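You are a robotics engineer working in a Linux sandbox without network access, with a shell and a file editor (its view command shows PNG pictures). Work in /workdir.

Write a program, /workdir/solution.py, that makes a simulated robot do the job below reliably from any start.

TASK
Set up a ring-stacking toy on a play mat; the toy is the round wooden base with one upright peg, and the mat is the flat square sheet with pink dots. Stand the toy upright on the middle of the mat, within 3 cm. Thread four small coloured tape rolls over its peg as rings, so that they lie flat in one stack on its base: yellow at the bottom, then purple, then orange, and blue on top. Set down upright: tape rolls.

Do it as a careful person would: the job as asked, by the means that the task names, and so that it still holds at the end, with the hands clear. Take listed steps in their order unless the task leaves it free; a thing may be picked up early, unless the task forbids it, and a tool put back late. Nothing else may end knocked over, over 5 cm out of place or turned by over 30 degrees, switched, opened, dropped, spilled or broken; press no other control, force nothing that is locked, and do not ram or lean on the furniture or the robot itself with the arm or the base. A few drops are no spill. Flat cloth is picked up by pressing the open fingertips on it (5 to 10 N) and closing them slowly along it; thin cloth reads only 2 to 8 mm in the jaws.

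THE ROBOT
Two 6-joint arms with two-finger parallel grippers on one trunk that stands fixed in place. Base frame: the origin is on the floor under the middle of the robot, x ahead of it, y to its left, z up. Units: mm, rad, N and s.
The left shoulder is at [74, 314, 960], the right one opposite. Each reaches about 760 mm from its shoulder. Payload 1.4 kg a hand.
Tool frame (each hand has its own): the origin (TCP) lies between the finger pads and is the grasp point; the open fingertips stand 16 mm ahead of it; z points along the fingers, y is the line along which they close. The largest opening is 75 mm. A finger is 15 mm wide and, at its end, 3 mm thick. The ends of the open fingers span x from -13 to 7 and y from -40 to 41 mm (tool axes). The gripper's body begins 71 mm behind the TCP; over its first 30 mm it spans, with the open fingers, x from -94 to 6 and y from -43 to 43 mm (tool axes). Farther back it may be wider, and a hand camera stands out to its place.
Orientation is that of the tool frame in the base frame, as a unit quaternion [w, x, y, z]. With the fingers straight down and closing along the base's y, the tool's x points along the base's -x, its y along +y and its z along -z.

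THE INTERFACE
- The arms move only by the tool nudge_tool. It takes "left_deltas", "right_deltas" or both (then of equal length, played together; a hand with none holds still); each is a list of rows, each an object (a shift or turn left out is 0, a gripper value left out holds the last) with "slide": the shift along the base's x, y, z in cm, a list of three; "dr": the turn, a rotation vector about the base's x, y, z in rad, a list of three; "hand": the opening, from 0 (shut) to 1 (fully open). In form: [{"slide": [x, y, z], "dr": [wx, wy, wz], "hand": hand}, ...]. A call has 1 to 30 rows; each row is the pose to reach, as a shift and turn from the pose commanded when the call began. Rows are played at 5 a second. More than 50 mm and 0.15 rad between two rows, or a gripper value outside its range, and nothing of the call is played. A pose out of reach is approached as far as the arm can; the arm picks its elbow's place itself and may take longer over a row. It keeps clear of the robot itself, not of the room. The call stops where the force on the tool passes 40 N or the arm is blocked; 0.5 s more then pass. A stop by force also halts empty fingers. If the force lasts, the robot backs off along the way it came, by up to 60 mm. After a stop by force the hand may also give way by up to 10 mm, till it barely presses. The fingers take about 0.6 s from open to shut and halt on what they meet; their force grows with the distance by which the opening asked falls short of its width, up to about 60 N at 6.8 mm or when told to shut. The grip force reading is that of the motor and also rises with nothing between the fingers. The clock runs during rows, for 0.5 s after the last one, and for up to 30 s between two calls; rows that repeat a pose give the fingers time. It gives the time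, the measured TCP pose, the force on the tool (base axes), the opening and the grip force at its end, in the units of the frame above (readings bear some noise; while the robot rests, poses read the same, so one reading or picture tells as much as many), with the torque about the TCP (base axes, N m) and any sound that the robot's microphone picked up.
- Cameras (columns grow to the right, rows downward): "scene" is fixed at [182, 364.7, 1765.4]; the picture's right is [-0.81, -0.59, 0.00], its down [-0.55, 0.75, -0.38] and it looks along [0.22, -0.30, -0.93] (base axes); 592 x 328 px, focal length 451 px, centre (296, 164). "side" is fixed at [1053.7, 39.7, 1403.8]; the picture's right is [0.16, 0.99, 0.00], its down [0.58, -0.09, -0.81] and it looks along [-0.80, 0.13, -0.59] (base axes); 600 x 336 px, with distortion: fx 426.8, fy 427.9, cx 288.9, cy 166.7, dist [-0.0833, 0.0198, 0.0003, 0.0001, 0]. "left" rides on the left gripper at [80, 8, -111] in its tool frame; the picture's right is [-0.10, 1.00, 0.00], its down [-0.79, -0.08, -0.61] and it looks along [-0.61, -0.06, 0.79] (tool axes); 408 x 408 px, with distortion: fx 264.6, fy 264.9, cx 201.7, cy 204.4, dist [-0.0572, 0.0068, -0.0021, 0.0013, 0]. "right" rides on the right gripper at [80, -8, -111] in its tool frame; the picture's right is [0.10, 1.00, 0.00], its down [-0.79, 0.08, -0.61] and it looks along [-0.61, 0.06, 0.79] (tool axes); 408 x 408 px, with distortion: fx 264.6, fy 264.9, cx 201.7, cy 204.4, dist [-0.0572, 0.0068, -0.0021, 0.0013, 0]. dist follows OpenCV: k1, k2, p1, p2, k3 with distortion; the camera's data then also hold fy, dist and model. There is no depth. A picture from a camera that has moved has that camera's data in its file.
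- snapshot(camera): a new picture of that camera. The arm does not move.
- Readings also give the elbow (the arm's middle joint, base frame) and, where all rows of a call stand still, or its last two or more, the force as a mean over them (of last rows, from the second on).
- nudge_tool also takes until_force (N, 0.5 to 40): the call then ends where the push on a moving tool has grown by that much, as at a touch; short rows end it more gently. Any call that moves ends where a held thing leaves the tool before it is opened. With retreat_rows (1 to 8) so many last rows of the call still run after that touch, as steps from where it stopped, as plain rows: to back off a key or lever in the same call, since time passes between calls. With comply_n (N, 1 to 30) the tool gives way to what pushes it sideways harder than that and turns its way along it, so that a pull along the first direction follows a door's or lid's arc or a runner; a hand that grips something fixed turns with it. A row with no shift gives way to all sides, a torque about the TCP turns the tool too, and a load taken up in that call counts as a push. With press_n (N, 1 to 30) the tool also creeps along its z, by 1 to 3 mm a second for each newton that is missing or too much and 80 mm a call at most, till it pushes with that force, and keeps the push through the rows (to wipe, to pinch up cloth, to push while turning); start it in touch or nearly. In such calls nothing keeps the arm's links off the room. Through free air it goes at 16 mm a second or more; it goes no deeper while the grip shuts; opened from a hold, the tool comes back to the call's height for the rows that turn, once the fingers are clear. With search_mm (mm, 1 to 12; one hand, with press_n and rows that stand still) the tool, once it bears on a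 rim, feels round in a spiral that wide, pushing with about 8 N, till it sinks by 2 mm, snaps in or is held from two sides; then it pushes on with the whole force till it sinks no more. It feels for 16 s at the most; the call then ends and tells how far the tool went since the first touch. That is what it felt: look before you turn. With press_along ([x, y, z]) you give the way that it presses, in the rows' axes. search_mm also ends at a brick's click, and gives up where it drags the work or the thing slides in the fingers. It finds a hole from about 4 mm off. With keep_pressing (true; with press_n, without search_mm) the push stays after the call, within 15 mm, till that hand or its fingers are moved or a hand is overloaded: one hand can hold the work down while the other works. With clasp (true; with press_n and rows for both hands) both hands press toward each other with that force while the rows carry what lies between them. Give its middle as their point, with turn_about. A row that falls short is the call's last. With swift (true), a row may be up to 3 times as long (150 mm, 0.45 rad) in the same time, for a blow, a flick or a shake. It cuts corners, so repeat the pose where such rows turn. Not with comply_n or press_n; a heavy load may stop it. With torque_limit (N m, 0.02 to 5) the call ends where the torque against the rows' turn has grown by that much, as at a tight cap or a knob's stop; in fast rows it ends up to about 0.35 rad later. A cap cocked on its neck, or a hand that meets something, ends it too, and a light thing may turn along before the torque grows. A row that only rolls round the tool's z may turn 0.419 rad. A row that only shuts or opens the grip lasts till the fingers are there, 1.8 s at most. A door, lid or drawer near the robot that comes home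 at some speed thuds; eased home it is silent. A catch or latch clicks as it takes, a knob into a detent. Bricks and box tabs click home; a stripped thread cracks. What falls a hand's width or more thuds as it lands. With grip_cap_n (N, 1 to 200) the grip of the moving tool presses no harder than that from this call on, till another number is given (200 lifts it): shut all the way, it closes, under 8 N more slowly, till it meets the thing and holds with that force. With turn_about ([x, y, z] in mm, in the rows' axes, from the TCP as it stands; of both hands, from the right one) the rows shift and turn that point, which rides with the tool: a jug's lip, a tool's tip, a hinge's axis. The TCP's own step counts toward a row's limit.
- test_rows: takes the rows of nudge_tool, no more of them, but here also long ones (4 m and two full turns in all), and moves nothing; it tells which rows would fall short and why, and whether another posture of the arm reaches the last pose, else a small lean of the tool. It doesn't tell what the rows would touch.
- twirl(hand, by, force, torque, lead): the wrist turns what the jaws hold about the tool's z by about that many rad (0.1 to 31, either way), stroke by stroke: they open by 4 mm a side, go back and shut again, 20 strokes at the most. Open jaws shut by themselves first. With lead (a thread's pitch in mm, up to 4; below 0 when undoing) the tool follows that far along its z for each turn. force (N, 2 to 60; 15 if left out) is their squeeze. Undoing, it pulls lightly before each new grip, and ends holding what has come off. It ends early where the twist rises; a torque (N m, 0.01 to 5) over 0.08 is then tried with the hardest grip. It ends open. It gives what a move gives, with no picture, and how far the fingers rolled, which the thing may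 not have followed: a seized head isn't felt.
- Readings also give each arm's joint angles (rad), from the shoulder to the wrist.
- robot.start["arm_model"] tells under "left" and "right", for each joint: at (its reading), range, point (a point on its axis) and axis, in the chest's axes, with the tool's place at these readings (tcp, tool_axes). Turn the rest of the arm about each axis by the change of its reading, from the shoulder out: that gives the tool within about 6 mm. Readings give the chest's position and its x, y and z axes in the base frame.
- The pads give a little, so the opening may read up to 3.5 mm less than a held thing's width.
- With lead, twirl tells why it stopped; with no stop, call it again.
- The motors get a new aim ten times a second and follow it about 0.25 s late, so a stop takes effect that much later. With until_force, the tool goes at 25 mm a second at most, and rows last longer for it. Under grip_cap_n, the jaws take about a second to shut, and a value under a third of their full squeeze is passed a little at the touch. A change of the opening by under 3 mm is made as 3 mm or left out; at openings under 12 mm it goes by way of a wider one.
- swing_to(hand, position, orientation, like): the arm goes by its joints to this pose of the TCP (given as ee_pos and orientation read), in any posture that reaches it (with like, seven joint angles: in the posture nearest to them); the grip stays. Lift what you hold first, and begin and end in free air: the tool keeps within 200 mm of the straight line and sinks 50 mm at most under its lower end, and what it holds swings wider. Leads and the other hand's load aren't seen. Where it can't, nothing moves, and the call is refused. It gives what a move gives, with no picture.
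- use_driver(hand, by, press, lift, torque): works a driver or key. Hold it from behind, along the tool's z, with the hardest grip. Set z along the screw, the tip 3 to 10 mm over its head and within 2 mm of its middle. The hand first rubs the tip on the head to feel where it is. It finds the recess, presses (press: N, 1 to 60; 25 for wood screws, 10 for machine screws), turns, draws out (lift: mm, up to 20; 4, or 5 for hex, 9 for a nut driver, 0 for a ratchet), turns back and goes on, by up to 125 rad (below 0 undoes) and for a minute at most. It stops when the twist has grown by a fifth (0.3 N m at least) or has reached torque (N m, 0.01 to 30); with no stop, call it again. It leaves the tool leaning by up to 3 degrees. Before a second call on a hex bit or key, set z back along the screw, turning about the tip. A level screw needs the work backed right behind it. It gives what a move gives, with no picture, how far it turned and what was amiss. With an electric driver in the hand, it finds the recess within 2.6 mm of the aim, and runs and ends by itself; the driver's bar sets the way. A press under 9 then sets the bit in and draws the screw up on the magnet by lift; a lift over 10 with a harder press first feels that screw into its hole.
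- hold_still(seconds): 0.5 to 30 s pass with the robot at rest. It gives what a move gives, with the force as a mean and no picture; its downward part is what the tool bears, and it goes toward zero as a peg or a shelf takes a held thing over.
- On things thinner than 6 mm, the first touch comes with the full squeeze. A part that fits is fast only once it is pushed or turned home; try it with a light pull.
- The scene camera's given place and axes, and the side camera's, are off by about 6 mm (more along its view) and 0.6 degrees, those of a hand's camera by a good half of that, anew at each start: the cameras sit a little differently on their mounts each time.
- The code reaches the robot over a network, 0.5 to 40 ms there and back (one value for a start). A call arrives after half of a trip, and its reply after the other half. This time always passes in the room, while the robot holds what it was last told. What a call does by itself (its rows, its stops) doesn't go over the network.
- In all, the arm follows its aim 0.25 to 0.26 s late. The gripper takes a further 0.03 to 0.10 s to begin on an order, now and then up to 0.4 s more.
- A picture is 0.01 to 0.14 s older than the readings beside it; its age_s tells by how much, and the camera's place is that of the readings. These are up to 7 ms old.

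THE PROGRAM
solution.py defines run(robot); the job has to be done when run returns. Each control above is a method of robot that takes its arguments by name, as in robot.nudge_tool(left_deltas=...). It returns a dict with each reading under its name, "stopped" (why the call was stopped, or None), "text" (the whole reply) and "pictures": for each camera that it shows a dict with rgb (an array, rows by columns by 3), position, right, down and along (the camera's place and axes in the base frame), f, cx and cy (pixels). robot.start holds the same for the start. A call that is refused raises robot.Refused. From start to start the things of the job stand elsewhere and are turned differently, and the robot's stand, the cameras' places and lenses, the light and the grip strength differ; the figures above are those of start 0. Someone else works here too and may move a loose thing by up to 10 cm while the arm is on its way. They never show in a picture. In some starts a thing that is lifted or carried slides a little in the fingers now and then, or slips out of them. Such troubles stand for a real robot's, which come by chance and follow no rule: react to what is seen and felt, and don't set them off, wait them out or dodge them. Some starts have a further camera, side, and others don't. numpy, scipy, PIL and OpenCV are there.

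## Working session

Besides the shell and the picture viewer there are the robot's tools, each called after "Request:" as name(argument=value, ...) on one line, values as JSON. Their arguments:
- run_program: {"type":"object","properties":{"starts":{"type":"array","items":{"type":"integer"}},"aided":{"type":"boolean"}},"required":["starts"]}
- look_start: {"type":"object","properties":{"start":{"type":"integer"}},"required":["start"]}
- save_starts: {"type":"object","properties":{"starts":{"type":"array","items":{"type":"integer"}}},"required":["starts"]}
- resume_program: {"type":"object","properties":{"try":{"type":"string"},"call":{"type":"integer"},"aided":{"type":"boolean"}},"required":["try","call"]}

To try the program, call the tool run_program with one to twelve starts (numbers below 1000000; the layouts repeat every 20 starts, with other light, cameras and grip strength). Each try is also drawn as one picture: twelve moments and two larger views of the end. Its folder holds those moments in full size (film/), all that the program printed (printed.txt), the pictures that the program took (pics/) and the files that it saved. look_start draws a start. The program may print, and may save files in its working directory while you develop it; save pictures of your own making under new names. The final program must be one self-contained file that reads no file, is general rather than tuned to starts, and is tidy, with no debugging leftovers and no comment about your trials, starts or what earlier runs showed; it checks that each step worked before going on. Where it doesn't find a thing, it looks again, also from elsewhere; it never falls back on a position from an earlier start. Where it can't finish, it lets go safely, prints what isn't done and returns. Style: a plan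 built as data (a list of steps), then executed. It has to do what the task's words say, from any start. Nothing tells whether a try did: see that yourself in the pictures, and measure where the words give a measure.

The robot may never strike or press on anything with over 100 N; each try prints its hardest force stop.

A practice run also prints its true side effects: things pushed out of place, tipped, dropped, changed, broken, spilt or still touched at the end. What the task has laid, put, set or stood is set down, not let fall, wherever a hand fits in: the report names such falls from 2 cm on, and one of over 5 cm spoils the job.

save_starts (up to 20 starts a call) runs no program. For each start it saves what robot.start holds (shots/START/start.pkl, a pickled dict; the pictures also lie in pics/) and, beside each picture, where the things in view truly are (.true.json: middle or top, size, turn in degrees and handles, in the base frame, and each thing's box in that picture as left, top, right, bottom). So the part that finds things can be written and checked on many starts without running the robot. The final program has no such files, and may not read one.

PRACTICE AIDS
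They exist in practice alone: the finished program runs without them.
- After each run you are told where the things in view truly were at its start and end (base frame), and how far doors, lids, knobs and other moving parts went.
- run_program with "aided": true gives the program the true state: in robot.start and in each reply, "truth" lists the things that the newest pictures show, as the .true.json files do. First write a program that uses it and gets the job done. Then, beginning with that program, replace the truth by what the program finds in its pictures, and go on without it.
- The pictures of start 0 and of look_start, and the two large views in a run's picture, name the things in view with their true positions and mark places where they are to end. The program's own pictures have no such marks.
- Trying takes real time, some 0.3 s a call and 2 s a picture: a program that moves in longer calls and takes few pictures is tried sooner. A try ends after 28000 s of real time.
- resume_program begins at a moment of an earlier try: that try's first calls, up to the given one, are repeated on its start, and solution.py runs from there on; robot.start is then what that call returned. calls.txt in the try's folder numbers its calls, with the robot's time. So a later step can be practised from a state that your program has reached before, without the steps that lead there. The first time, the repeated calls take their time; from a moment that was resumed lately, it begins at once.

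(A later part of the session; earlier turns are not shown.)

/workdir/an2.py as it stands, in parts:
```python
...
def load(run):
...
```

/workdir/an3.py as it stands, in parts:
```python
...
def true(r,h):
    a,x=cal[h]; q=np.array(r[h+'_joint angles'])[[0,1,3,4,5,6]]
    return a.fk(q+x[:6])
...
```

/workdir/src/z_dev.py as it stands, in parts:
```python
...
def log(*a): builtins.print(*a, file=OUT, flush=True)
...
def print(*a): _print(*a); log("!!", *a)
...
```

```bash
cd /workdir && cat src/f_job.py
```

```text
# ----------------------------------------------------------------------------------------- job

GOOD_MATCH = 0.75
SAFE_HEIGHT = PEG_TOP + 40.0     # of the tool above the desk while it travels
TOY_LIFT = 38.0
MAT_TOLERANCE = 18.0
REACH = 700.0
ATTEMPTS = 6


@dataclass
class Load:
    """What a hand holds: the thing in the tool frame, and the pose at which it was taken."""
    hand: str
    thing: Thing
    origin: np.ndarray
    width: float


class Job:
    """What is known about the desk, and the actions on it."""

    def __init__(self, robot):
        self.rig = Rig(robot)
        self.calibration = self.rig.calibration
        self.fixed_cameras = [name for name in robot.start["pictures"] if name not in HANDS]
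        self.things, self.stack = {}, []
        self.calibrated, self.parked = set(), set()
        self.hand = self.load = None
        self.mat_found = self.toy_checked = False
        self.survey([View(robot.start["pictures"][name]) for name in self.fixed_cameras])

    # Looking.

    def on_desk(self, point):
        return np.r_[point[:2], self.calibration.desk]

    def sightings(self, views, name):
        """Likely places of a thing that are within the arms' reach, best first."""
        found = [c for view in views for c in candidates(view, name, self.on_desk([380.0, 0.0]), 680.0)]
        found = [(score, foot) for score, foot in found if score > 0.3
                 and flat_distance(foot, self.rig.arms[self.nearest_hand(foot)].pivots[0]) < REACH
                 and (not self.mat_found or flat_distance(foot, self.calibration.mat) < 560)]
        return sorted(found, key=lambda c: -c[0])

    def survey(self, views):
        for name in COLOURS:
            found = self.sightings(views, name)
            if found and found[0][0] > 0.45:
                self.things[name] = Thing(name, found[0][1])

    def nearest_hand(self, place):
        return min(HANDS, key=lambda hand: flat_distance(place, self.rig.arms[hand].pivots[0]))

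    def wide_views(self):
        """Pictures of the desk: from the fixed cameras, then from each hand as it turns on the spot."""
        for hand in HANDS:
            self.park(hand)
        yield [self.rig.picture(camera) for camera in self.fixed_cameras]
        for side, hand in zip((1, -1), HANDS):
            for bearing, yaw, tilt in ((-0.5, 0.0, 0.1), (0.0, 0.5, 0.1), (-0.5, -1.3, -0.1), (0.3, 1.5, -0.1)):
                self.take_up(hand)
                self.go(self.rig.arms[hand].from_polar([side * bearing, 300.0, self.calibration.desk + 270, side * yaw, tilt]))
                yield [self.rig.look(hand)]

    def likely_places(self, name):
        if name in self.things:
            yield self.things[name].foot
        tried = []
        for views in self.wide_views():
            for _, foot in self.sightings(views, name)[:2]:
                if all(flat_distance(foot, other) > 60 for other in tried):
                    tried.append(foot)
                    yield foot

    def vantage(self, target, heading, tilt, height=SAFE_HEIGHT):
        """Pose from which the hand's camera has the target well in view."""
        eye = self.rig.arms[self.hand].camera[0] @ tool_axes(0.0, tilt).T
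        back = np.maximum((height + eye[2]) * np.tan(tilt + 0.3) + eye[0], 0)
        return np.r_[target[0] - back * np.cos(heading), target[1] - back * np.sin(heading),
                     self.calibration.desk + height, heading, tilt]

    def go(self, pose, opening=None, height=SAFE_HEIGHT):
        self.rig.travel(self.hand, pose, self.calibration.desk + height, opening)

    def overlook(self, target, yaw=0.0, least_tilt=-0.2):
        """A picture of the target from high up, as steeply as the hand can."""
        heading = self.rig.arms[self.hand].bearing(target) + yaw
        poses = [self.vantage(target, heading, tilt, SAFE_HEIGHT + 40) for tilt in np.linspace(least_tilt, 0.6, 7)]
        self.go(poses[np.maximum(self.rig.solve(self.hand, poses)[1], 1.0).argmin()], FULL_OPENING)
        return self.rig.look(self.hand)

    def search(self, name, recognise):
        for place in self.likely_places(name):
            self.take_up(self.nearest_hand(place))
            view = self.overlook(place)
            for _ in range(2):
                if recognise(view, self.on_desk(place)):
                    return
                found = candidates(view, name, self.on_desk(place), 220.0)
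                if not found or flat_distance(found[0][1], place) < 25:
                    break
                place = found[0][1]
                view = self.overlook(place)
        self.things.pop(name, None)
        raise Trouble(f"cannot find {name}")

    def read_mat(self, view, near):
        seen = self.calibration.learn_mat(self.hand, view, near)
        self.calibration.place(self.hand, view)
        if seen:
            self.things["mat"] = Thing("mat", self.calibration.mat)
        return seen

    def seat(self, level):
        """Foot of the ring at this level of the stack."""
        return self.on_desk(self.things["toy"].foot) + (BASE_HEIGHT + level * ROLL_HEIGHT) * UP

    def obstacles(self, name):
        skipped = ["mat", name] + (self.stack if name == "toy" else []) + ([self.load.thing.name] if self.load else [])
        return [thing for other, thing in self.things.items() if other not in skipped]

    def rings_on(self, toy):
        """The stack as it would lie on the toy at this pose."""
        shift = toy.foot - self.things["toy"].foot if self.stack else None
        return [Thing(name, self.things[name].foot + shift) for name in self.stack]

    def note(self, thing):
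        if thing.name == "toy":
            self.things.update({ring.name: ring for ring in self.rings_on(thing)})
        self.things[thing.name] = thing

    def spot(self, view, name, near=None):
        """Measure a thing that stands on the desk, near where it was; None if it is not there."""
        known = self.things.get(name)
        near = self.on_desk(known.foot if near is None else near)
        hidden = self.obstacles(name) + ([self.load.thing.moved(*view.tool)] if self.load else [])
        guesses = [(self.on_desk(known.foot), 3.0)] if known is not None and known.match else []
        guesses += [(foot, 30.0) for _, foot in candidates(view, name, near, 150.0)[:2]]
        for foot, shift in guesses:
            guess = Thing(name, foot)
            rings = self.rings_on(guess) if name == "toy" else []
            thing = fit_outline(view, guess, hidden + rings, (shift, shift, 1.0 if name == "toy" else 2.0), 0.004)
            if thing.match > GOOD_MATCH and flat_distance(thing.foot, foot) < 5 + shift / 2 and abs(thing.foot - foot)[2] < 8:
                self.note(Thing(name, thing.foot, UP, thing.match))
                return self.things[name]
        return None

    def spot_neighbours(self, view, name, around):
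        """Bring up to date the loose rolls, other than the named one, that may lie around a place."""
        for other in ORDER:
            known = self.things.get(other)
            if other not in self.stack + [name] and (known is None or flat_distance(known.foot, around) < 260):
                self.spot(view, other, around)

    def spot_ring(self, view, level):
        """Whether the roll for this level lies flat in its place on the peg."""
        seat = self.seat(level)
        ring = fit_outline(view, Thing(ORDER[level], seat), [Thing("peg", seat + 2 * UP)], (8.0, 8.0, 0.5), 0.01)
        if ring.match < GOOD_MATCH - 0.1 or flat_distance(ring.foot, seat) > 12:
            return False
        self.note(Thing(ring.name, np.r_[ring.foot[:2], seat[2]], UP, ring.match))
        return True

    def spot_load(self, view):
        """Measure how the held thing lies in the fingers; returns how far it has slid."""
        load = self.load
        if abs(self.rig.arms[load.hand].opening - load.width) > 6:
            raise Trouble(f"{load.thing.name} has left the fingers")
        guess = load.thing.moved(*view.tool)
        if guess.name == "toy":
            hidden = self.rings_on(guess)
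        else:
            hidden = [self.things["toy"]] if guess.name in ("yellow", "orange") else []
        thing = fit_outline(view, guess, hidden, (3.0, 3.0, 3.0), 0.05)
        if thing.match < GOOD_MATCH - 0.1:
            raise Trouble(f"{thing.name} does not sit well in the fingers")
        load.thing = thing.relative(*view.tool)

    # Moving.

    def park(self, hand):
        if hand not in self.parked:
            side, height = (1 if hand == "left" else -1), self.calibration.desk + 260
            self.rig.travel(hand, self.rig.arms[hand].from_polar([side * 0.8, 250.0, height, 0.0, 0.0]), height - 60)
            self.parked.add(hand)

    def take_up(self, hand):
        """Make this the working hand, with the other one out of its way."""
        self.park(HANDS[hand == "left"])
        self.parked.discard(hand)
        self.hand = hand
        if self.mat_found and hand not in self.calibrated:
            self.calibrate()

    def calibrate(self):
        good = 0
        for yaw, tilt in ((0.0, 0.45), (1.2, -0.2), (-1.2, -0.2), (0.5, 0.1), (-0.5, 0.1)):
            view = self.overlook(self.calibration.mat, yaw, tilt)
            self.calibration.learn_fingertips(self.hand, view)
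            self.calibration.place(self.hand, view)
            good += self.read_mat(view, self.calibration.mat)
            if good == 3:
                self.calibrated.add(self.hand)
                return
        self.mat_found = False
        raise Trouble("the mat is not where it was")

    def choose_grasp(self, name, goal, peg_length=0.0, view=None):
        grasps = [best_grasp(self.rig, hand, self.things[name], goal, self.obstacles(name), peg_length, view)
                  for hand in HANDS]
        return min(grasps, key=lambda grasp: grasp.cost + 0.4 * (grasp.hand != self.hand))

    def pick(self, name, goal, peg_length=0.0):
        """Take a thing in a way that suits its goal, lift it a little, and return the grasp."""
        if name not in self.things:
            self.search(name, lambda view, near: self.spot(view, name, near))
        grasp = self.choose_grasp(name, goal, peg_length)
        for _ in range(4):
            self.take_up(grasp.hand)
            self.go(self.vantage(self.things[name].foot, grasp.pick, min(grasp.tilt, 0.5)), APPROACH_OPENING)
            view = self.rig.look(self.hand)
            if not self.spot(view, name):
                self.search(name, lambda view, near: self.spot(view, name, near))
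                grasp = self.choose_grasp(name, goal, peg_length)
                continue
            self.spot_neighbours(view, name, self.things[name].foot)
            grasp = self.choose_grasp(name, goal, peg_length, view)
            if grasp.cost >= 100:
                raise Trouble(f"no way to take {name}")
            if grasp.hand == self.hand and self.close_in(name, grasp):
                return grasp
        raise Trouble(f"{name} keeps moving")

    def close_in(self, name, grasp):
        """Go down round a thing and grip it.  False if it turns out to be elsewhere."""
        def pose():
            return grip_pose(name, self.things[name].foot, grasp.pick, grasp.tilt)

        planned = self.things[name].foot
        self.go(raised(pose(), 45.0), APPROACH_OPENING)
        for height in (45.0, 0.0, 0.0):
            if not self.spot(self.rig.look(self.hand), name) or flat_distance(self.things[name].foot, planned) > 15:
                return False
            miss = self.rig.pose(self.hand) - pose()
            if np.abs(miss[:3]).max() < 2.5:
                break
            if height and np.hypot(*miss[:2]) > 4:
                self.rig.glide(self.hand, raised(pose(), 35.0))
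            self.rig.glide(self.hand, pose())
        if np.abs(self.rig.pose(self.hand) - pose())[:3].max() > 6:
            raise Trouble(f"the fingers cannot get round {name}")
        width = self.rig.grip(self.hand, 30.0 if name == "toy" else 20.0)
        if abs(width + 1.5 - 2 * (PEG_RADIUS if name == "toy" else ROLL_RADIUS)) > 5:
            raise Trouble(f"the fingers missed {name}")
        held = self.things[name].relative(*self.rig.tool(self.hand))
        held.foot[1] = 0.0
        self.load = Load(self.hand, held, self.rig.pose(self.hand), width)
        self.rig.rise(self.hand, 18.0)
        self.spot_load(self.rig.look(self.hand))
        return True

    def carry_pose(self, foot, heading, tilt):
        """Pose at which the held thing stands upright with its foot at this place."""
        held = self.load.thing
        level = np.arctan2(-held.axis[0], -held.axis[2])
        tilt += np.sign(level - tilt) * np.clip(abs(level - tilt) - 0.06, 0, 0.2)
        return np.r_[foot - tool_axes(heading, tilt) @ held.foot, heading, tilt]

    def lower(self, pose):
        """Bring the held thing down onto its place, let go, and lift the hand clear."""
        for _ in range(2):
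            self.rig.glide(self.hand, pose, 5.0)
            if self.rig.pose(self.hand)[2] - pose[2] < 2.5:
                break
        if self.rig.pose(self.hand)[2] - pose[2] > 8:
            raise Trouble(f"{self.load.thing.name} does not go down")
        self.let_go()

    def let_go(self):
        load, self.load = self.load, None
        thing = load.thing.moved(*self.rig.tool(self.hand))
        self.note(Thing(thing.name, self.on_desk(thing.foot), UP, thing.match))
        self.rig.release(self.hand, APPROACH_OPENING)
        self.lift_clear()

    def lift_clear(self):
        pose = self.rig.pose(self.hand)
        if pose[2] < self.calibration.desk + SAFE_HEIGHT - 10:
            self.rig.glide(self.hand, raised(pose, self.calibration.desk + SAFE_HEIGHT - pose[2]), 16.0)

    def recover(self):
        """Get back to empty fingers above the desk: what is still held goes back where it was."""
        if self.load and abs(self.rig.arms[self.hand].opening - self.load.width) > 6:
            name, self.load = self.load.thing.name, None
            self.note(Thing(name, self.on_desk(self.rig.pose(self.hand))))
        if self.load:
            self.go(raised(self.load.origin, 10.0))
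            self.lower(self.load.origin)
        elif self.hand:
            self.rig.release(self.hand, APPROACH_OPENING)
            self.lift_clear()

    # The steps.

    def find_mat(self):
        self.search("mat", self.read_mat)
        self.mat_found = True

    def toy_stands_on_mat(self):
        return self.toy_checked and flat_distance(self.things["toy"].foot, self.calibration.mat) < MAT_TOLERANCE

    def inspect(self, view=None):
        """See where the toy stands on the mat; returns the picture that shows it."""
        self.toy_checked = False
        if view is None or not (self.read_mat(view, self.calibration.mat) and self.spot(view, "toy")):
            view = self.overlook(self.things["toy"].foot)
            if not self.read_mat(view, self.calibration.mat):
                self.find_mat()
                view = self.overlook(self.things["toy"].foot)
            if not self.spot(view, "toy"):
                self.search("toy", lambda view, near: self.spot(view, "toy", near))
                view = self.overlook(self.things["toy"].foot)
        self.toy_checked = True
        return view

    def stand_toy(self):
        if "toy" in self.things and flat_distance(self.things["toy"].foot, self.calibration.mat) < 60:
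            self.inspect()
            if self.toy_stands_on_mat():
                return
        self.toy_checked = False
        grasp = self.pick("toy", self.calibration.mat)
        height = self.load.origin[2] - self.calibration.desk + TOY_LIFT
        for _ in range(3):
            middle = self.calibration.mat
            self.go(self.carry_pose(middle + TOY_LIFT * UP, grasp.place, grasp.tilt), height=height)
            view = self.rig.look(self.hand)
            self.spot_load(view)
            self.read_mat(view, middle)
            if flat_distance(middle, self.calibration.mat) < 8:
                break
        self.lower(self.carry_pose(self.calibration.mat - UP, grasp.place, grasp.tilt))
        self.inspect()

    def confirm_ring(self, view):
        """Add the next roll to the stack if it is seen to lie there."""
        for yaw in (0.0, 0.7, None):
            if self.spot_ring(view, len(self.stack)):
                self.stack.append(ORDER[len(self.stack)])
                return True
            if yaw is not None:
                view = self.overlook(self.things["toy"].foot, yaw)
                self.spot(view, "toy")
        return False

    def thread(self, name):
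        level = len(self.stack)
        peg_length = PEG_TOP - BASE_HEIGHT - level * ROLL_HEIGHT
        grasp = self.pick(name, self.seat(level), peg_length)

        def pose(height):
            return self.carry_pose(self.seat(level) + height * UP, grasp.place, grasp.tilt)

        def check():
            """Measure roll and toy; returns how far the roll is from the peg's axis."""
            view = self.rig.look(self.hand)
            self.spot_load(view)
            if not self.spot(view, "toy") or not self.toy_stands_on_mat():
                self.toy_checked = False
                raise Trouble("the toy is not where it was")
            return flat_distance(self.load.thing.moved(*view.tool).middle, self.things["toy"].foot)

        self.go(self.vantage(self.seat(level), grasp.place, grasp.tilt))
        check()
        for height in (20, 12, 12, 12):
            self.rig.glide(self.hand, pose(peg_length + height), 10.0)
            if check() < 3.5:
                break
        self.rig.glide(self.hand, pose(peg_length + 2), 6.0)
        for height in np.linspace(peg_length, 8, 2 + int(peg_length / 35))[1:]:
            self.rig.glide(self.hand, pose(height), 6.0)
        self.lower(pose(float(peg_excess(peg_length, grasp.tilt)) - 0.5))
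        self.things[name].foot[2] = self.seat(level)[2]
        self.go(self.vantage(self.seat(level), grasp.place, grasp.tilt))
        if not self.confirm_ring(self.inspect(self.rig.look(self.hand))):
            raise Trouble(f"{name} is not seen on the stack")


@dataclass
class Step:
    words: str
    action: object
    holds: object
    attempts: int = 0


def make_plan(job):
    plan = [Step("find the mat", job.find_mat, lambda: job.mat_found),
            Step("stand the toy on the middle of the mat", job.stand_toy, job.toy_stands_on_mat)]
    return plan + [Step(f"thread the {name} roll over the peg", lambda name=name: job.thread(name),
                        lambda name=name: name in job.stack) for name in ORDER]


def run(robot):
    job = Job(robot)
    plan = make_plan(job)
    while True:
        step = next((step for step in plan if not step.holds()), None)
        if step is None or step.attempts == ATTEMPTS:
            break
        step.attempts += 1
        try:
            job.recover()
            step.action()
        except Trouble as trouble:
            print(f"Trouble with '{step.words}': {trouble}.")
    job.recover()
    for hand in HANDS:
        job.park(hand)
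    undone = [step.words for step in plan if not step.holds()]
    print("Not done: " + "; ".join(undone) + "." if undone else "Done.")
```

```bash
cd /workdir && ls runs && cat runs/006_start10/out.txt | head -40 && cat summ.py dv.py t_plan.py && python3 - <<'E'
import pickle,numpy as np
np.set_printoptions(precision=2,suppress=True,linewidth=200)
s=pickle.load(open('shots/10/start.pkl','rb'))
for h in ('left','right'):
    m=s['arm_model'][h]
    for k in m: print(h,k,np.array(m[k]))
E
```

```text
002_start0
003_start11
003_start18
003_start3
004_start2
005_start0
006_start0
006_start1
006_start10
006_start17
006_start2
006_start3
  travel 1 t=10 l [ 234.2  479.2 1010. ] [45.8  0. ] err [-0.4  0.7 -1.3] [ 0.2 -0.6] F [-2.2, -2.5, -2.9]
  travel 2 t=13 r [ 355. -280.  934.] [  3.9 -11.5] err [ 3.5 -0.3 -2. ] [-0.4  0.3] F [-1.4, -0.7, 0.0]
    mat 3 True [ 350.2 -278.3  753.1] [-0.   0.3  0.4  0.5 -2.3 -1. ] [-0. -0.  0.]
  release 4
grasp toy right 0.12 [25.  29.9  4.3]
  STOP 5 None ["right hand out of reach, approached as far as the arm can: row 11 (row 11: the arm would meet the robot's body; short by 4.0 mm and 0.017 rad)"]
!! Trouble with 'stand the toy on the middle of the mat': the right arm fell short (out of reach).
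  release 6
grasp toy right 0.12 [25.  29.9  4.3]
  STOP 7 None ["right hand out of reach, approached as far as the arm can: row 2 (row 2: the arm would meet the robot's body; short by 7.0 mm and 0.035 rad)"]
!! Trouble with 'stand the toy on the middle of the mat': the right arm fell short (out of reach).
  release 8
grasp toy right 0.12 [25.  29.9  4.3]
  STOP 9 None ["right hand out of reach, approached as far as the arm can: row 2 (row 2: the arm would meet the robot's body; short by 5.0 mm and 0.035 rad)"]
!! Trouble with 'stand the toy on the middle of the mat': the right arm fell short (out of reach).
  release 10
grasp toy right 0.12 [25.  29.9  4.3]
  STOP 11 None ["right hand out of reach, approached as far as the arm can: row 2 (row 2: the arm would meet the robot's body; short by 6.0 mm and 0.035 rad)"]
!! Trouble with 'stand the toy on the middle of the mat': the right arm fell short (out of reach).
  release 12
grasp toy right 0.12 [25.  29.9  4.3]
  STOP 13 None ["right hand out of reach, approached as far as the arm can: row 2 (row 2: the arm would meet the robot's body; short by 6.0 mm and 0.035 rad)"]
!! Trouble with 'stand the toy on the middle of the mat': the right arm fell short (out of reach).
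  release 14
grasp toy right 0.12 [25.  29.9  4.3]
  STOP 15 None ["right hand out of reach, approached as far as the arm can: row 2 (row 2: the arm would meet the robot's body; short by 5.0 mm and 0.035 rad)"]
!! Trouble with 'stand the toy on the middle of the mat': the right arm fell short (out of reach).
  release 16
  travel 17 t=36 r [ 234.2 -479.4 1013.1] [-45.8   0. ] err [ 0.7  1.3 -1.2] [0.7 0. ] F [-1.1, 2.1, -2.6]
!! Not done: stand the toy on the middle of the mat; thread the yellow roll over the peg; thread the purple roll over the peg; thread the orange roll over the peg; thread the blue roll over the peg.
import sys,re,pickle,numpy as np
np.set_printoptions(precision=0,suppress=True,linewidth=200)
for run in sys.argv[1:]:
    lines=open(run+'/out.txt').read().split('\n')
    print('==',run)
    for l in lines:
        if l.startswith('!!') or 'STOP' in l or 'Error' in l: print('  ',re.sub(' +',' ',l)[:210])
import pickle,json,sys,time,glob,os
for f in 'a_head b_vision c_arm'.split(): exec(open(f'/workdir/src/{f}.py').read())
np.set_printoptions(precision=1,suppress=True,linewidth=200)
def replay(run,verbose=False,maxn=99):
    L=pickle.load(open(run+'/log.pkl','rb')); s=L[0][2]
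    T=s['truth']; T=T['things'] if isinstance(T,dict) else T
    arms={h:Arm(h,s) for h in HANDS}; cal=Calibration(arms); V=[]; cnt={h:0 for h in HANDS}
    mat=np.array([t for t in T if 'dotted' in t['name']][0]['centre'])
    for i,(n,k,r) in enumerate(L):
        if 'left_ee_pos' in r:
            for a in arms.values(): a.read(r)
        if n=='snapshot' and k['camera'] in HANDS:
            h=k['camera']; a=arms[h]; v=View(r['pictures'][h]); ax=v.axes@a.camera[1].T; a.read_pose(v.point-ax@a.camera[0],ax)
            v.joints=a.joints; v.opening=a.opening; cal.place(h,v); V.append((i,h,v)); cnt[h]+=1
            if cnt[h]>maxn: continue
            f=cal.learn_fingertips(h,v); cal.place(h,v); m=cal.learn_mat(h,v,mat)
    for i,h,v in V: cal.place(h,v)
    return cal,V,T,mat
def draw(v,things,col=(0,255,0),sc=2,im=None):
    if im is None: im=cv2.resize(np.clip(v.rgb*1.3,0,255).astype(np.uint8)[...,::-1],None,fx=sc,fy=sc,interpolation=cv2.INTER_CUBIC)
    a=np.linspace(0,2*np.pi,40)
    for t in things:
        F=frame_on(t.axis); rim=(F[:,:2]@[np.cos(a),np.sin(a)]).T
        circ=[(r,z) for r,*e in t.cylinders for z in e]
        if t.name in ORDER: circ.append((ROLL_HOLE,ROLL_HEIGHT))
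        for r,z in circ:
            p=(v.project(t.at(z)+r*rim)+0.5)*sc-0.5
            cv2.polylines(im,[np.round(p*16).astype(np.int32)],False,col,1,cv2.LINE_AA,4)
    return im
def truths(T):
    R=[t for t in T if t['name']=='washi tape roll']; out={}
    for n,t in zip(ORDER,R): out[n]=Thing(n,np.array([*t['centre'][:2],750.0]))
    t=[t for t in T if t['name']=='tape roll stand'][0]; out['toy']=Thing('toy',np.array([*t['centre'][:2],750.0]))
    return out
def load_fits(run):
    L=pickle.load(open(run+'/log.pkl','rb')); out=[]
    for n,cam,t,g,hid,a,k in pickle.load(open(run+'/fits.pkl','rb')):
        name,kw,r=L[n]; v=View(r['pictures'][kw['camera']]); v.__dict__.update(cam); v.hide_gripper()
        T=r.get('truth',[]); T=T['things'] if isinstance(T,dict) else T
        out.append(dict(n=n,v=v,t=Thing(**t),g=Thing(**g),hid=[Thing(**h) for h in hid],a=a,k=k,T=T,hand=kw['camera']))
    return out
def tiles(ims,cols,out='v/a.png'):
    while len(ims)%cols: ims.append(ims[0]*0)
    cv2.imwrite(out,np.vstack([np.hstack(ims[i:i+cols]) for i in range(0,len(ims),cols)]))
def crop(f,size=130,sc=3,things=None):
    v=f['v']; im=draw(v,[f['t']] if things is None else things,sc=sc); c=np.clip(v.project(f['t'].middle),size/2,408-size/2)
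    x,y=((c-size/2)*sc).astype(int); im=im[y:y+size*sc,x:x+size*sc].copy()
    cv2.putText(im,'%d %s %.2f'%(f['n'],f['t'].name,f['t'].match),(4,16),0,0.55,(0,0,255),2); return im
exec(open('dv.py').read())
for f in 'd_rig e_plan'.split(): exec(open(f'/workdir/src/{f}.py').read())
class R: pass
print(len(FINGER_POINTS),len(BODY_POINTS))
for k in range(20):
    r=R(); r.start=pickle.load(open(f'shots/{k}/start.pkl','rb')); rig=Rig(r)
    T=[]
    for f in sorted(glob.glob(f'shots/{k}/pics/*.true.json')):
        t=json.load(open(f))['things']
        if len(t)>len(T): T=t
    tr=truths(T); mat=np.array([t for t in T if 'dotted' in t['name']][0]['centre'])
    line='%2d '%k; t0=time.time()
    for lv,n in enumerate(('toy',)+ORDER):
        if n not in tr: continue
        goal=mat+UP*(0 if n=='toy' else 12+15*(lv-1)); pl=0 if n=='toy' else 104-12-15*(lv-1)
        g=min((best_grasp(rig,h,tr[n],goal,[t for m,t in tr.items() if m!=n],pl) for h in HANDS),key=lambda g:g.cost)
        a=rig.arms[g.hand]
        line+='| %s %s %.1f t%3.0f y%4.0f %4.0f '%(n[0],g.hand[0],g.cost,np.degrees(g.tilt),np.degrees(wrap(g.pick-a.bearing(tr[n].foot))),np.degrees(wrap(g.place-a.bearing(goal))))
        tr[n]=Thing(n,goal)
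    print(line,'%.1f'%(time.time()-t0))
left at [ 0.    0.07  0.    1.64  1.43  1.57 -0.  ]
left range [[-2.58  3.02]
 [-1.54  2.06]
 [ 0.    0.  ]
 [ 0.03  3.05]
 [-1.54  1.54]
 [ 0.03  3.11]
 [-2.06  2.06]]
left point [[ 60.  300.  -40.9]
 [ 80.  299.9   0. ]
 [ 80.  299.9   0. ]
 [ 98.4 299.8 263.4]
 [349.2 298.8 289.8]
 [388.9 298.7 215.9]
 [349.4 298.7 180.5]]
left axis [[ 0.  0. -1.]
 [ 0.  1.  0.]
 [ 0.  0.  0.]
 [ 0.  1.  0.]
 [ 0.  1.  0.]
 [ 1. -0.  0.]
 [-0.  0.  1.]]
left slides [False False False False False False False]
left tcp [305.6 298.4  49.4]
left tool_axes [[-1.    0.01 -0.  ]
 [ 0.01  1.   -0.  ]
 [ 0.   -0.   -1.  ]]
right at [-0.44  0.09  0.    1.61  1.44  1.58 -0.44]
right range [[-2.58  3.02]
 [-1.54  2.06]
 [ 0.    0.  ]
 [ 0.03  3.05]
 [-1.54  1.54]
 [ 0.03  3.11]
 [-2.06  2.06]]
right point [[  60.  -300.   -40.9]
 [  78.1 -308.5    0. ]
 [  78.1 -308.5    0. ]
 [ 100.1 -318.7  262.9]
 [ 327.2 -425.1  290.6]
 [ 363.2 -442.   216.8]
 [ 327.5 -425.6  181.3]]
right axis [[ 0.    0.    1.  ]
 [ 0.42  0.91  0.  ]
 [ 0.    0.    0.  ]
 [ 0.42  0.91  0.  ]
 [ 0.42  0.91  0.  ]
 [-0.91  0.42 -0.  ]
 [ 0.   -0.01 -1.  ]]
right slides [False False False False False False False]
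right tcp [ 283.6 -426.7   50.3]
right tool_axes [[-1.    0.   -0.  ]
 [ 0.    1.   -0.01]
 [ 0.   -0.01 -1.  ]]
```

```bash
cd /workdir && python3 - <<'E'
import json,glob,numpy as np
for i in range(20):
    T={}
    for f in glob.glob(f'shots/{i}/pics/*.true.json')+glob.glob(f'shots/{i}/*.true.json'):
        d=json.load(open(f))
        th=d['things'] if isinstance(d,dict) else d
        for t in th:
            T[(t['name'],tuple(np.round(t['centre'])))]=t
    s=[]
    for (n,c),t in sorted(T.items()):
        if 'washi' in n or 'stand' in n or 'mat' in n: s.append("%s(%d,%d%s)"%(n.split()[-1][:3],c[0],c[1],'' if t.get('tilt',0)<2 else ' tilt %s'%t['tilt']))
    print(i,' '.join(s), 'side' if glob.glob(f'shots/{i}/pics/*side*') else '')
E
```

```text
Traceback (most recent call last):
  File "<stdin>", line 8, in <module>
KeyError: 'centre'
```

```bash
cd /workdir && python3 - <<'E'
import json,glob,numpy as np
for i in range(20):
    T={}
    for f in glob.glob(f'shots/{i}/pics/*.true.json'):
        d=json.load(open(f))
        th=d['things'] if isinstance(d,dict) else d
        for t in th:
            if 'centre' in t: T[(t['name'],tuple(np.round(t['centre'])))]=t
    s=[]
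    for (n,c),t in T.items():
        if 'washi' in n or 'roll stand' in n or 'dotted' in n: s.append("%s(%d,%d%s)"%(n.split()[-1][:3],c[0],c[1],'' if t.get('tilt',0)<2 else ' tilt %s'%t['tilt']))
    print(i,' '.join(s), 'side' if glob.glob(f'shots/{i}/pics/*side*') else '')
E
python3 - <<'E'
import pickle,numpy as np
L=pickle.load(open('/workdir/runs/006_start10/log.pkl','rb'))
for n,k,r in L[5:8]:
    print(n, r['right_ee_pos'], r['right_orientation'], r['right_joint angles'])
E
ls runs/006_start17 runs/006_start17/film; grep -n -B3 -A3 STOP runs/006_start17/out.txt | cut -c1-250
```

```text
0 sta(508,368) she(455,50) rol(402,298) rol(360,-70) rol(443,-154) rol(500,-60) side
1 sta(597,181) she(428,-3) rol(514,248) rol(310,-71) rol(277,-216) rol(475,-124) side
2 sta(520,324) she(505,50) rol(490,164) rol(455,-153) rol(530,-287) rol(565,-92) side
3 sta(406,288) she(405,50) rol(348,169) rol(392,-177) rol(432,-286) rol(464,-115) side
4 sta(514,295) she(505,50) rol(413,269) rol(391,-39) rol(502,-182) rol(607,-93) side
5 sta(424,392) she(455,100) rol(374,283) rol(369,-65) rol(474,-234) rol(558,-44) side
6 sta(462,321) she(455,50) rol(358,186) rol(391,-117) rol(445,-310) rol(519,-120) side
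7 sta(559,212) she(505,50) rol(423,159) rol(436,-153) rol(557,-280) rol(600,-132) side
8 sta(539,273) she(505,50) rol(405,231) rol(424,-127) rol(516,-262) rol(612,-65) side
9 sta(562,294) she(505,50) rol(424,174) rol(415,-83) rol(503,-188) rol(614,-171) side
10 sta(506,-56) she(357,-286) rol(390,-102) rol(202,-446) rol(151,-566) rol(257,-525) side
11 sta(441,358) she(405,50) rol(312,201) rol(388,-126) rol(428,-268) rol(507,-165) side
12 sta(472,236) she(455,50) rol(343,200) rol(363,-166) rol(443,-181) rol(486,-94) side
13 sta(483,320) she(455,100) rol(372,330) rol(342,-23) rol(508,-160) rol(527,-72) side
14 sta(532,249) she(505,50) rol(384,109) rol(399,-155) rol(533,-181) rol(557,-66) side
15 sta(421,238) she(455,0) rol(337,87) rol(338,-139) rol(422,-305) rol(481,-114) side
16 sta(439,138) she(405,0) rol(279,60) rol(302,-184) rol(402,-341) rol(438,-202) side
17 sta(397,374) she(455,100) rol(377,234) rol(378,-63) rol(482,-152) rol(524,-19) side
18 sta(461,174) she(405,0) rol(308,154) rol(300,-199) rol(408,-269) rol(464,-153) side
19 sta(410,320) she(405,50) rol(387,179) rol(385,-99) rol(405,-254) rol(456,-119) str(674,126) side
nudge_tool [248.9, -291.1, 944.3] [0.218, -0.024, 0.975, -0.01] [0.08, -0.583, 0.0, 2.395, 0.892, 1.614, 0.021]
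nudge_tool [248.5, -290.8, 944.2] [0.22, -0.026, 0.975, -0.011] [0.086, -0.59, 0.0, 2.398, 0.89, 1.618, 0.023]
nudge_tool [248.4, -291.0, 944.1] [0.22, -0.024, 0.975, -0.011] [0.084, -0.59, 0.0, 2.398, 0.89, 1.618, 0.024]
runs/006_start17:
calls.txt
film
film.png
fits.pkl
log.pkl
out.txt
pics
printed.txt
solution.py

runs/006_start17/film:
00_0s.png
01_28s.png
02_52s.png
03_71s.png
04_89s.png
05_109s.png
06_132s.png
07_156s.png
08_190s.png
09_226s.png
10_269s.png
11_304s.png
96-    mat 82 True [462.3 105.3 751.7] [ 0.7 -0.2 -0.2 -2.2  0.9  1. ] [-2.   1.7 -2. ]
97-  travel 83 t=161 r [509.1   0.2 935.7] [114.   26.7] err [-12.2  -6.2 -15.4] [-2.6  1.3] F [-8.4, -4.7, -2.7]
98-    mat 84 True [461.4 103.4 749.8] [ 0.6  0.3  0.1 -2.8  1.3  1.4] [-0.8  1.2 -3.3]
99:  STOP 86 None ["right hand out of reach, approached as far as the arm can: row 8 (row 8: the arm can't take that pose from this posture; short by 20.0 mm and 0.07 rad)"]
100-!! Trouble with 'thread the orange roll over the peg': the right arm fell short (out of reach).
101-  release 87
102-grasp orange right 0.40 [30.  17.5 45.2]
--
104-    mat 89 True [462.  103.9 748.4] [ 0.8  0.4  0.1 -2.9  1.3  1.3] [-0.6  1.2 -3.4]
105-  travel 90 t=178 r [508.6  -1.3 932.4] [113.9  26.7] err [-12.4  -5.1 -18.3] [-2.5  1.1] F [-0.7, 0.6, 0.1]
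106-    mat 91 True [462.1 103.9 748.3] [ 0.8  0.4  0.2 -3.   1.3  1.3] [-0.8  1.2 -3.3]
107:  STOP 93 None ['right hand out of reach, approached as far as the arm can: row 9 (row 9: joint 4 at its end (1 is at the shoulder); short by 14.0 mm and 0.052 rad)']
108-!! Trouble with 'thread the orange roll over the peg': the right arm fell short (out of reach).
109-  release 94
110-grasp orange right 0.40 [30.  17.5 45.2]
```

View /workdir/runs/006_start17/film.png

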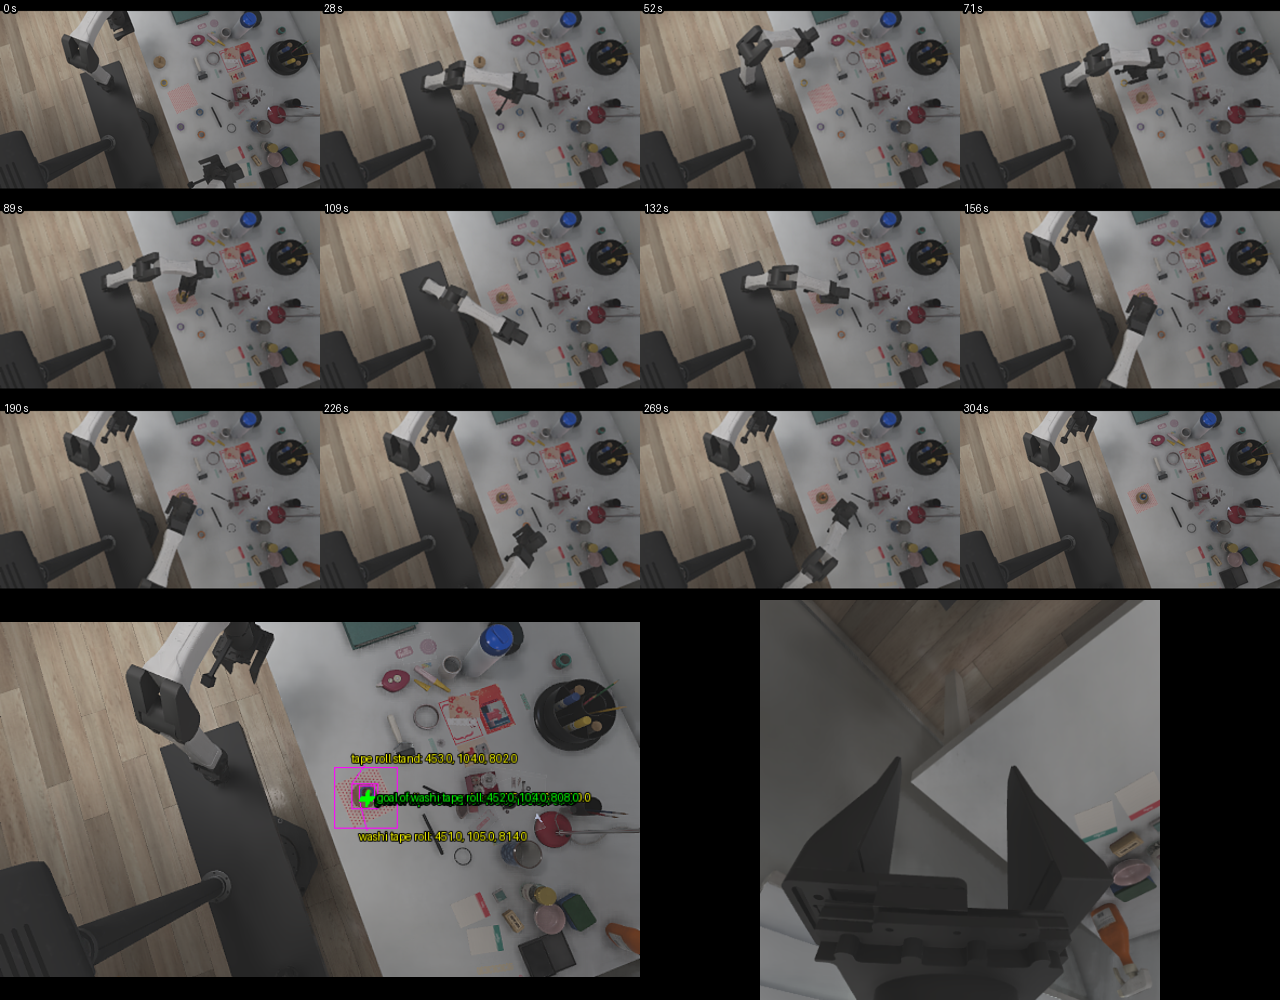

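```bash
cd /workdir && python3 - <<'E'
import pickle,numpy as np
L=pickle.load(open('/workdir/runs/006_start17/log.pkl','rb'))
for i in (86,93):
    n,k,r=L[i]
    print(len(k['right_deltas']), L[i-1][2]['clock'], r['text'][:900]); print()
L=pickle.load(open('/workdir/runs/006_start10/log.pkl','rb'))
n,k,r=L[5]; print(len(k['right_deltas']), L[4][2]['clock'], r['text'][:900])
E
```

```text
20 166.0 clock: 168.1
left_ee_pos: [228.6, 477.3, 1010.5]
left_orientation: [-0.011, -0.384, 0.923, 0.0]
left_force: [1.7, 1.6, 0.8]
left_wrist_torque: [0.0, -0.02, 0.05]
left_opening: 64.8
left_grip_force: 0.1
left_joint angles: [-0.801, 0.087, 0.0, 1.616, 1.459, 1.581, -0.014]
left_elbow: [89.9, 330.8, 1223.1]
right_ee_pos: [388.3, 109.6, 935.5]
right_orientation: [0.216, -0.053, 0.975, -0.006]
right_force: [-1.7, -4.2, -0.2]
right_wrist_torque: [0.11, -0.02, 0.06]
right_opening: 75.0
right_grip_force: 0.0
right_joint angles: [0.946, 1.112, 0.0, 0.297, 1.459, 1.913, 0.789]
right_elbow: [210.1, -91.8, 1077.0]
right hand out of reach, approached as far as the arm can: row 8 (row 8: the arm can't take that pose from this posture; short by 20.0 mm and 0.07 rad)
right joints allow a turn about the tool's z of: [1.222, 0.0]
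chest position: [0.1, 0.1, 960.1]
chest axes: [[1.0, 0.0, 0.0], [0.0, 1.0, 0.

20 182.3 clock: 184.7
left_ee_pos: [228.2, 477.1, 1010.5]
left_orientation: [-0.012, -0.384, 0.923, 0.0]
left_force: [1.4, 1.3, 0.3]
left_wrist_torque: [0.01, -0.03, 0.03]
left_opening: 64.8
left_grip_force: 0.0
left_joint angles: [-0.803, 0.087, 0.0, 1.618, 1.459, 1.58, -0.014]
left_elbow: [89.9, 330.8, 1223.1]
right_ee_pos: [376.6, 103.1, 905.6]
right_orientation: [0.193, -0.029, 0.98, -0.045]
right_force: [-2.9, -5.4, 0.2]
right_wrist_torque: [0.1, 0.09, 0.11]
right_opening: 75.0
right_grip_force: 0.0
right_joint angles: [0.96, 1.15, 0.0, 0.335, 1.491, 1.936, 0.871]
right_elbow: [210.1, -86.2, 1068.1]
right hand out of reach, approached as far as the arm can: row 9 (row 9: joint 4 at its end (1 is at the shoulder); short by 14.0 mm and 0.052 rad)
right joints allow a turn about the tool's z of: [1.047, 0.0]
chest position: [0.1, 0.1, 960.1]
chest axes: [[1.0, 0.0, 0.0], [0.0, 1.0, 0.0], [0.0, 

12 14.5 clock: 17.5
left_ee_pos: [233.9, 480.1, 1008.8]
left_orientation: [-0.006, -0.392, 0.92, 0.002]
left_force: [-1.2, -2.4, -1.5]
left_wrist_torque: [0.03, 0.0, 0.05]
left_opening: 75.0
left_grip_force: 0.0
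left_joint angles: [-0.798, 0.096, 0.0, 1.611, 1.442, 1.58, 0.005]
left_elbow: [91.9, 333.0, 1223.0]
right_ee_pos: [248.9, -291.1, 944.3]
right_orientation: [0.218, -0.024, 0.975, -0.01]
right_force: [3.2, 1.2, 2.0]
right_wrist_torque: [-0.08, 0.08, 0.07]
right_opening: 75.0
right_grip_force: 0.1
right_joint angles: [0.08, -0.583, 0.0, 2.395, 0.892, 1.614, 0.021]
right_elbow: [-65.2, -310.1, 1179.8]
right hand out of reach, approached as far as the arm can: row 11 (row 11: the arm would meet the robot's body; short by 4.0 mm and 0.017 rad)
right joints allow a turn about the tool's z of: [2.269, -2.094]
chest position: [0.0, -0.1, 960.1]
chest axes: [[1.0, 0.0, 0.0], [0.0, 1.0, 0.0], [0.
```

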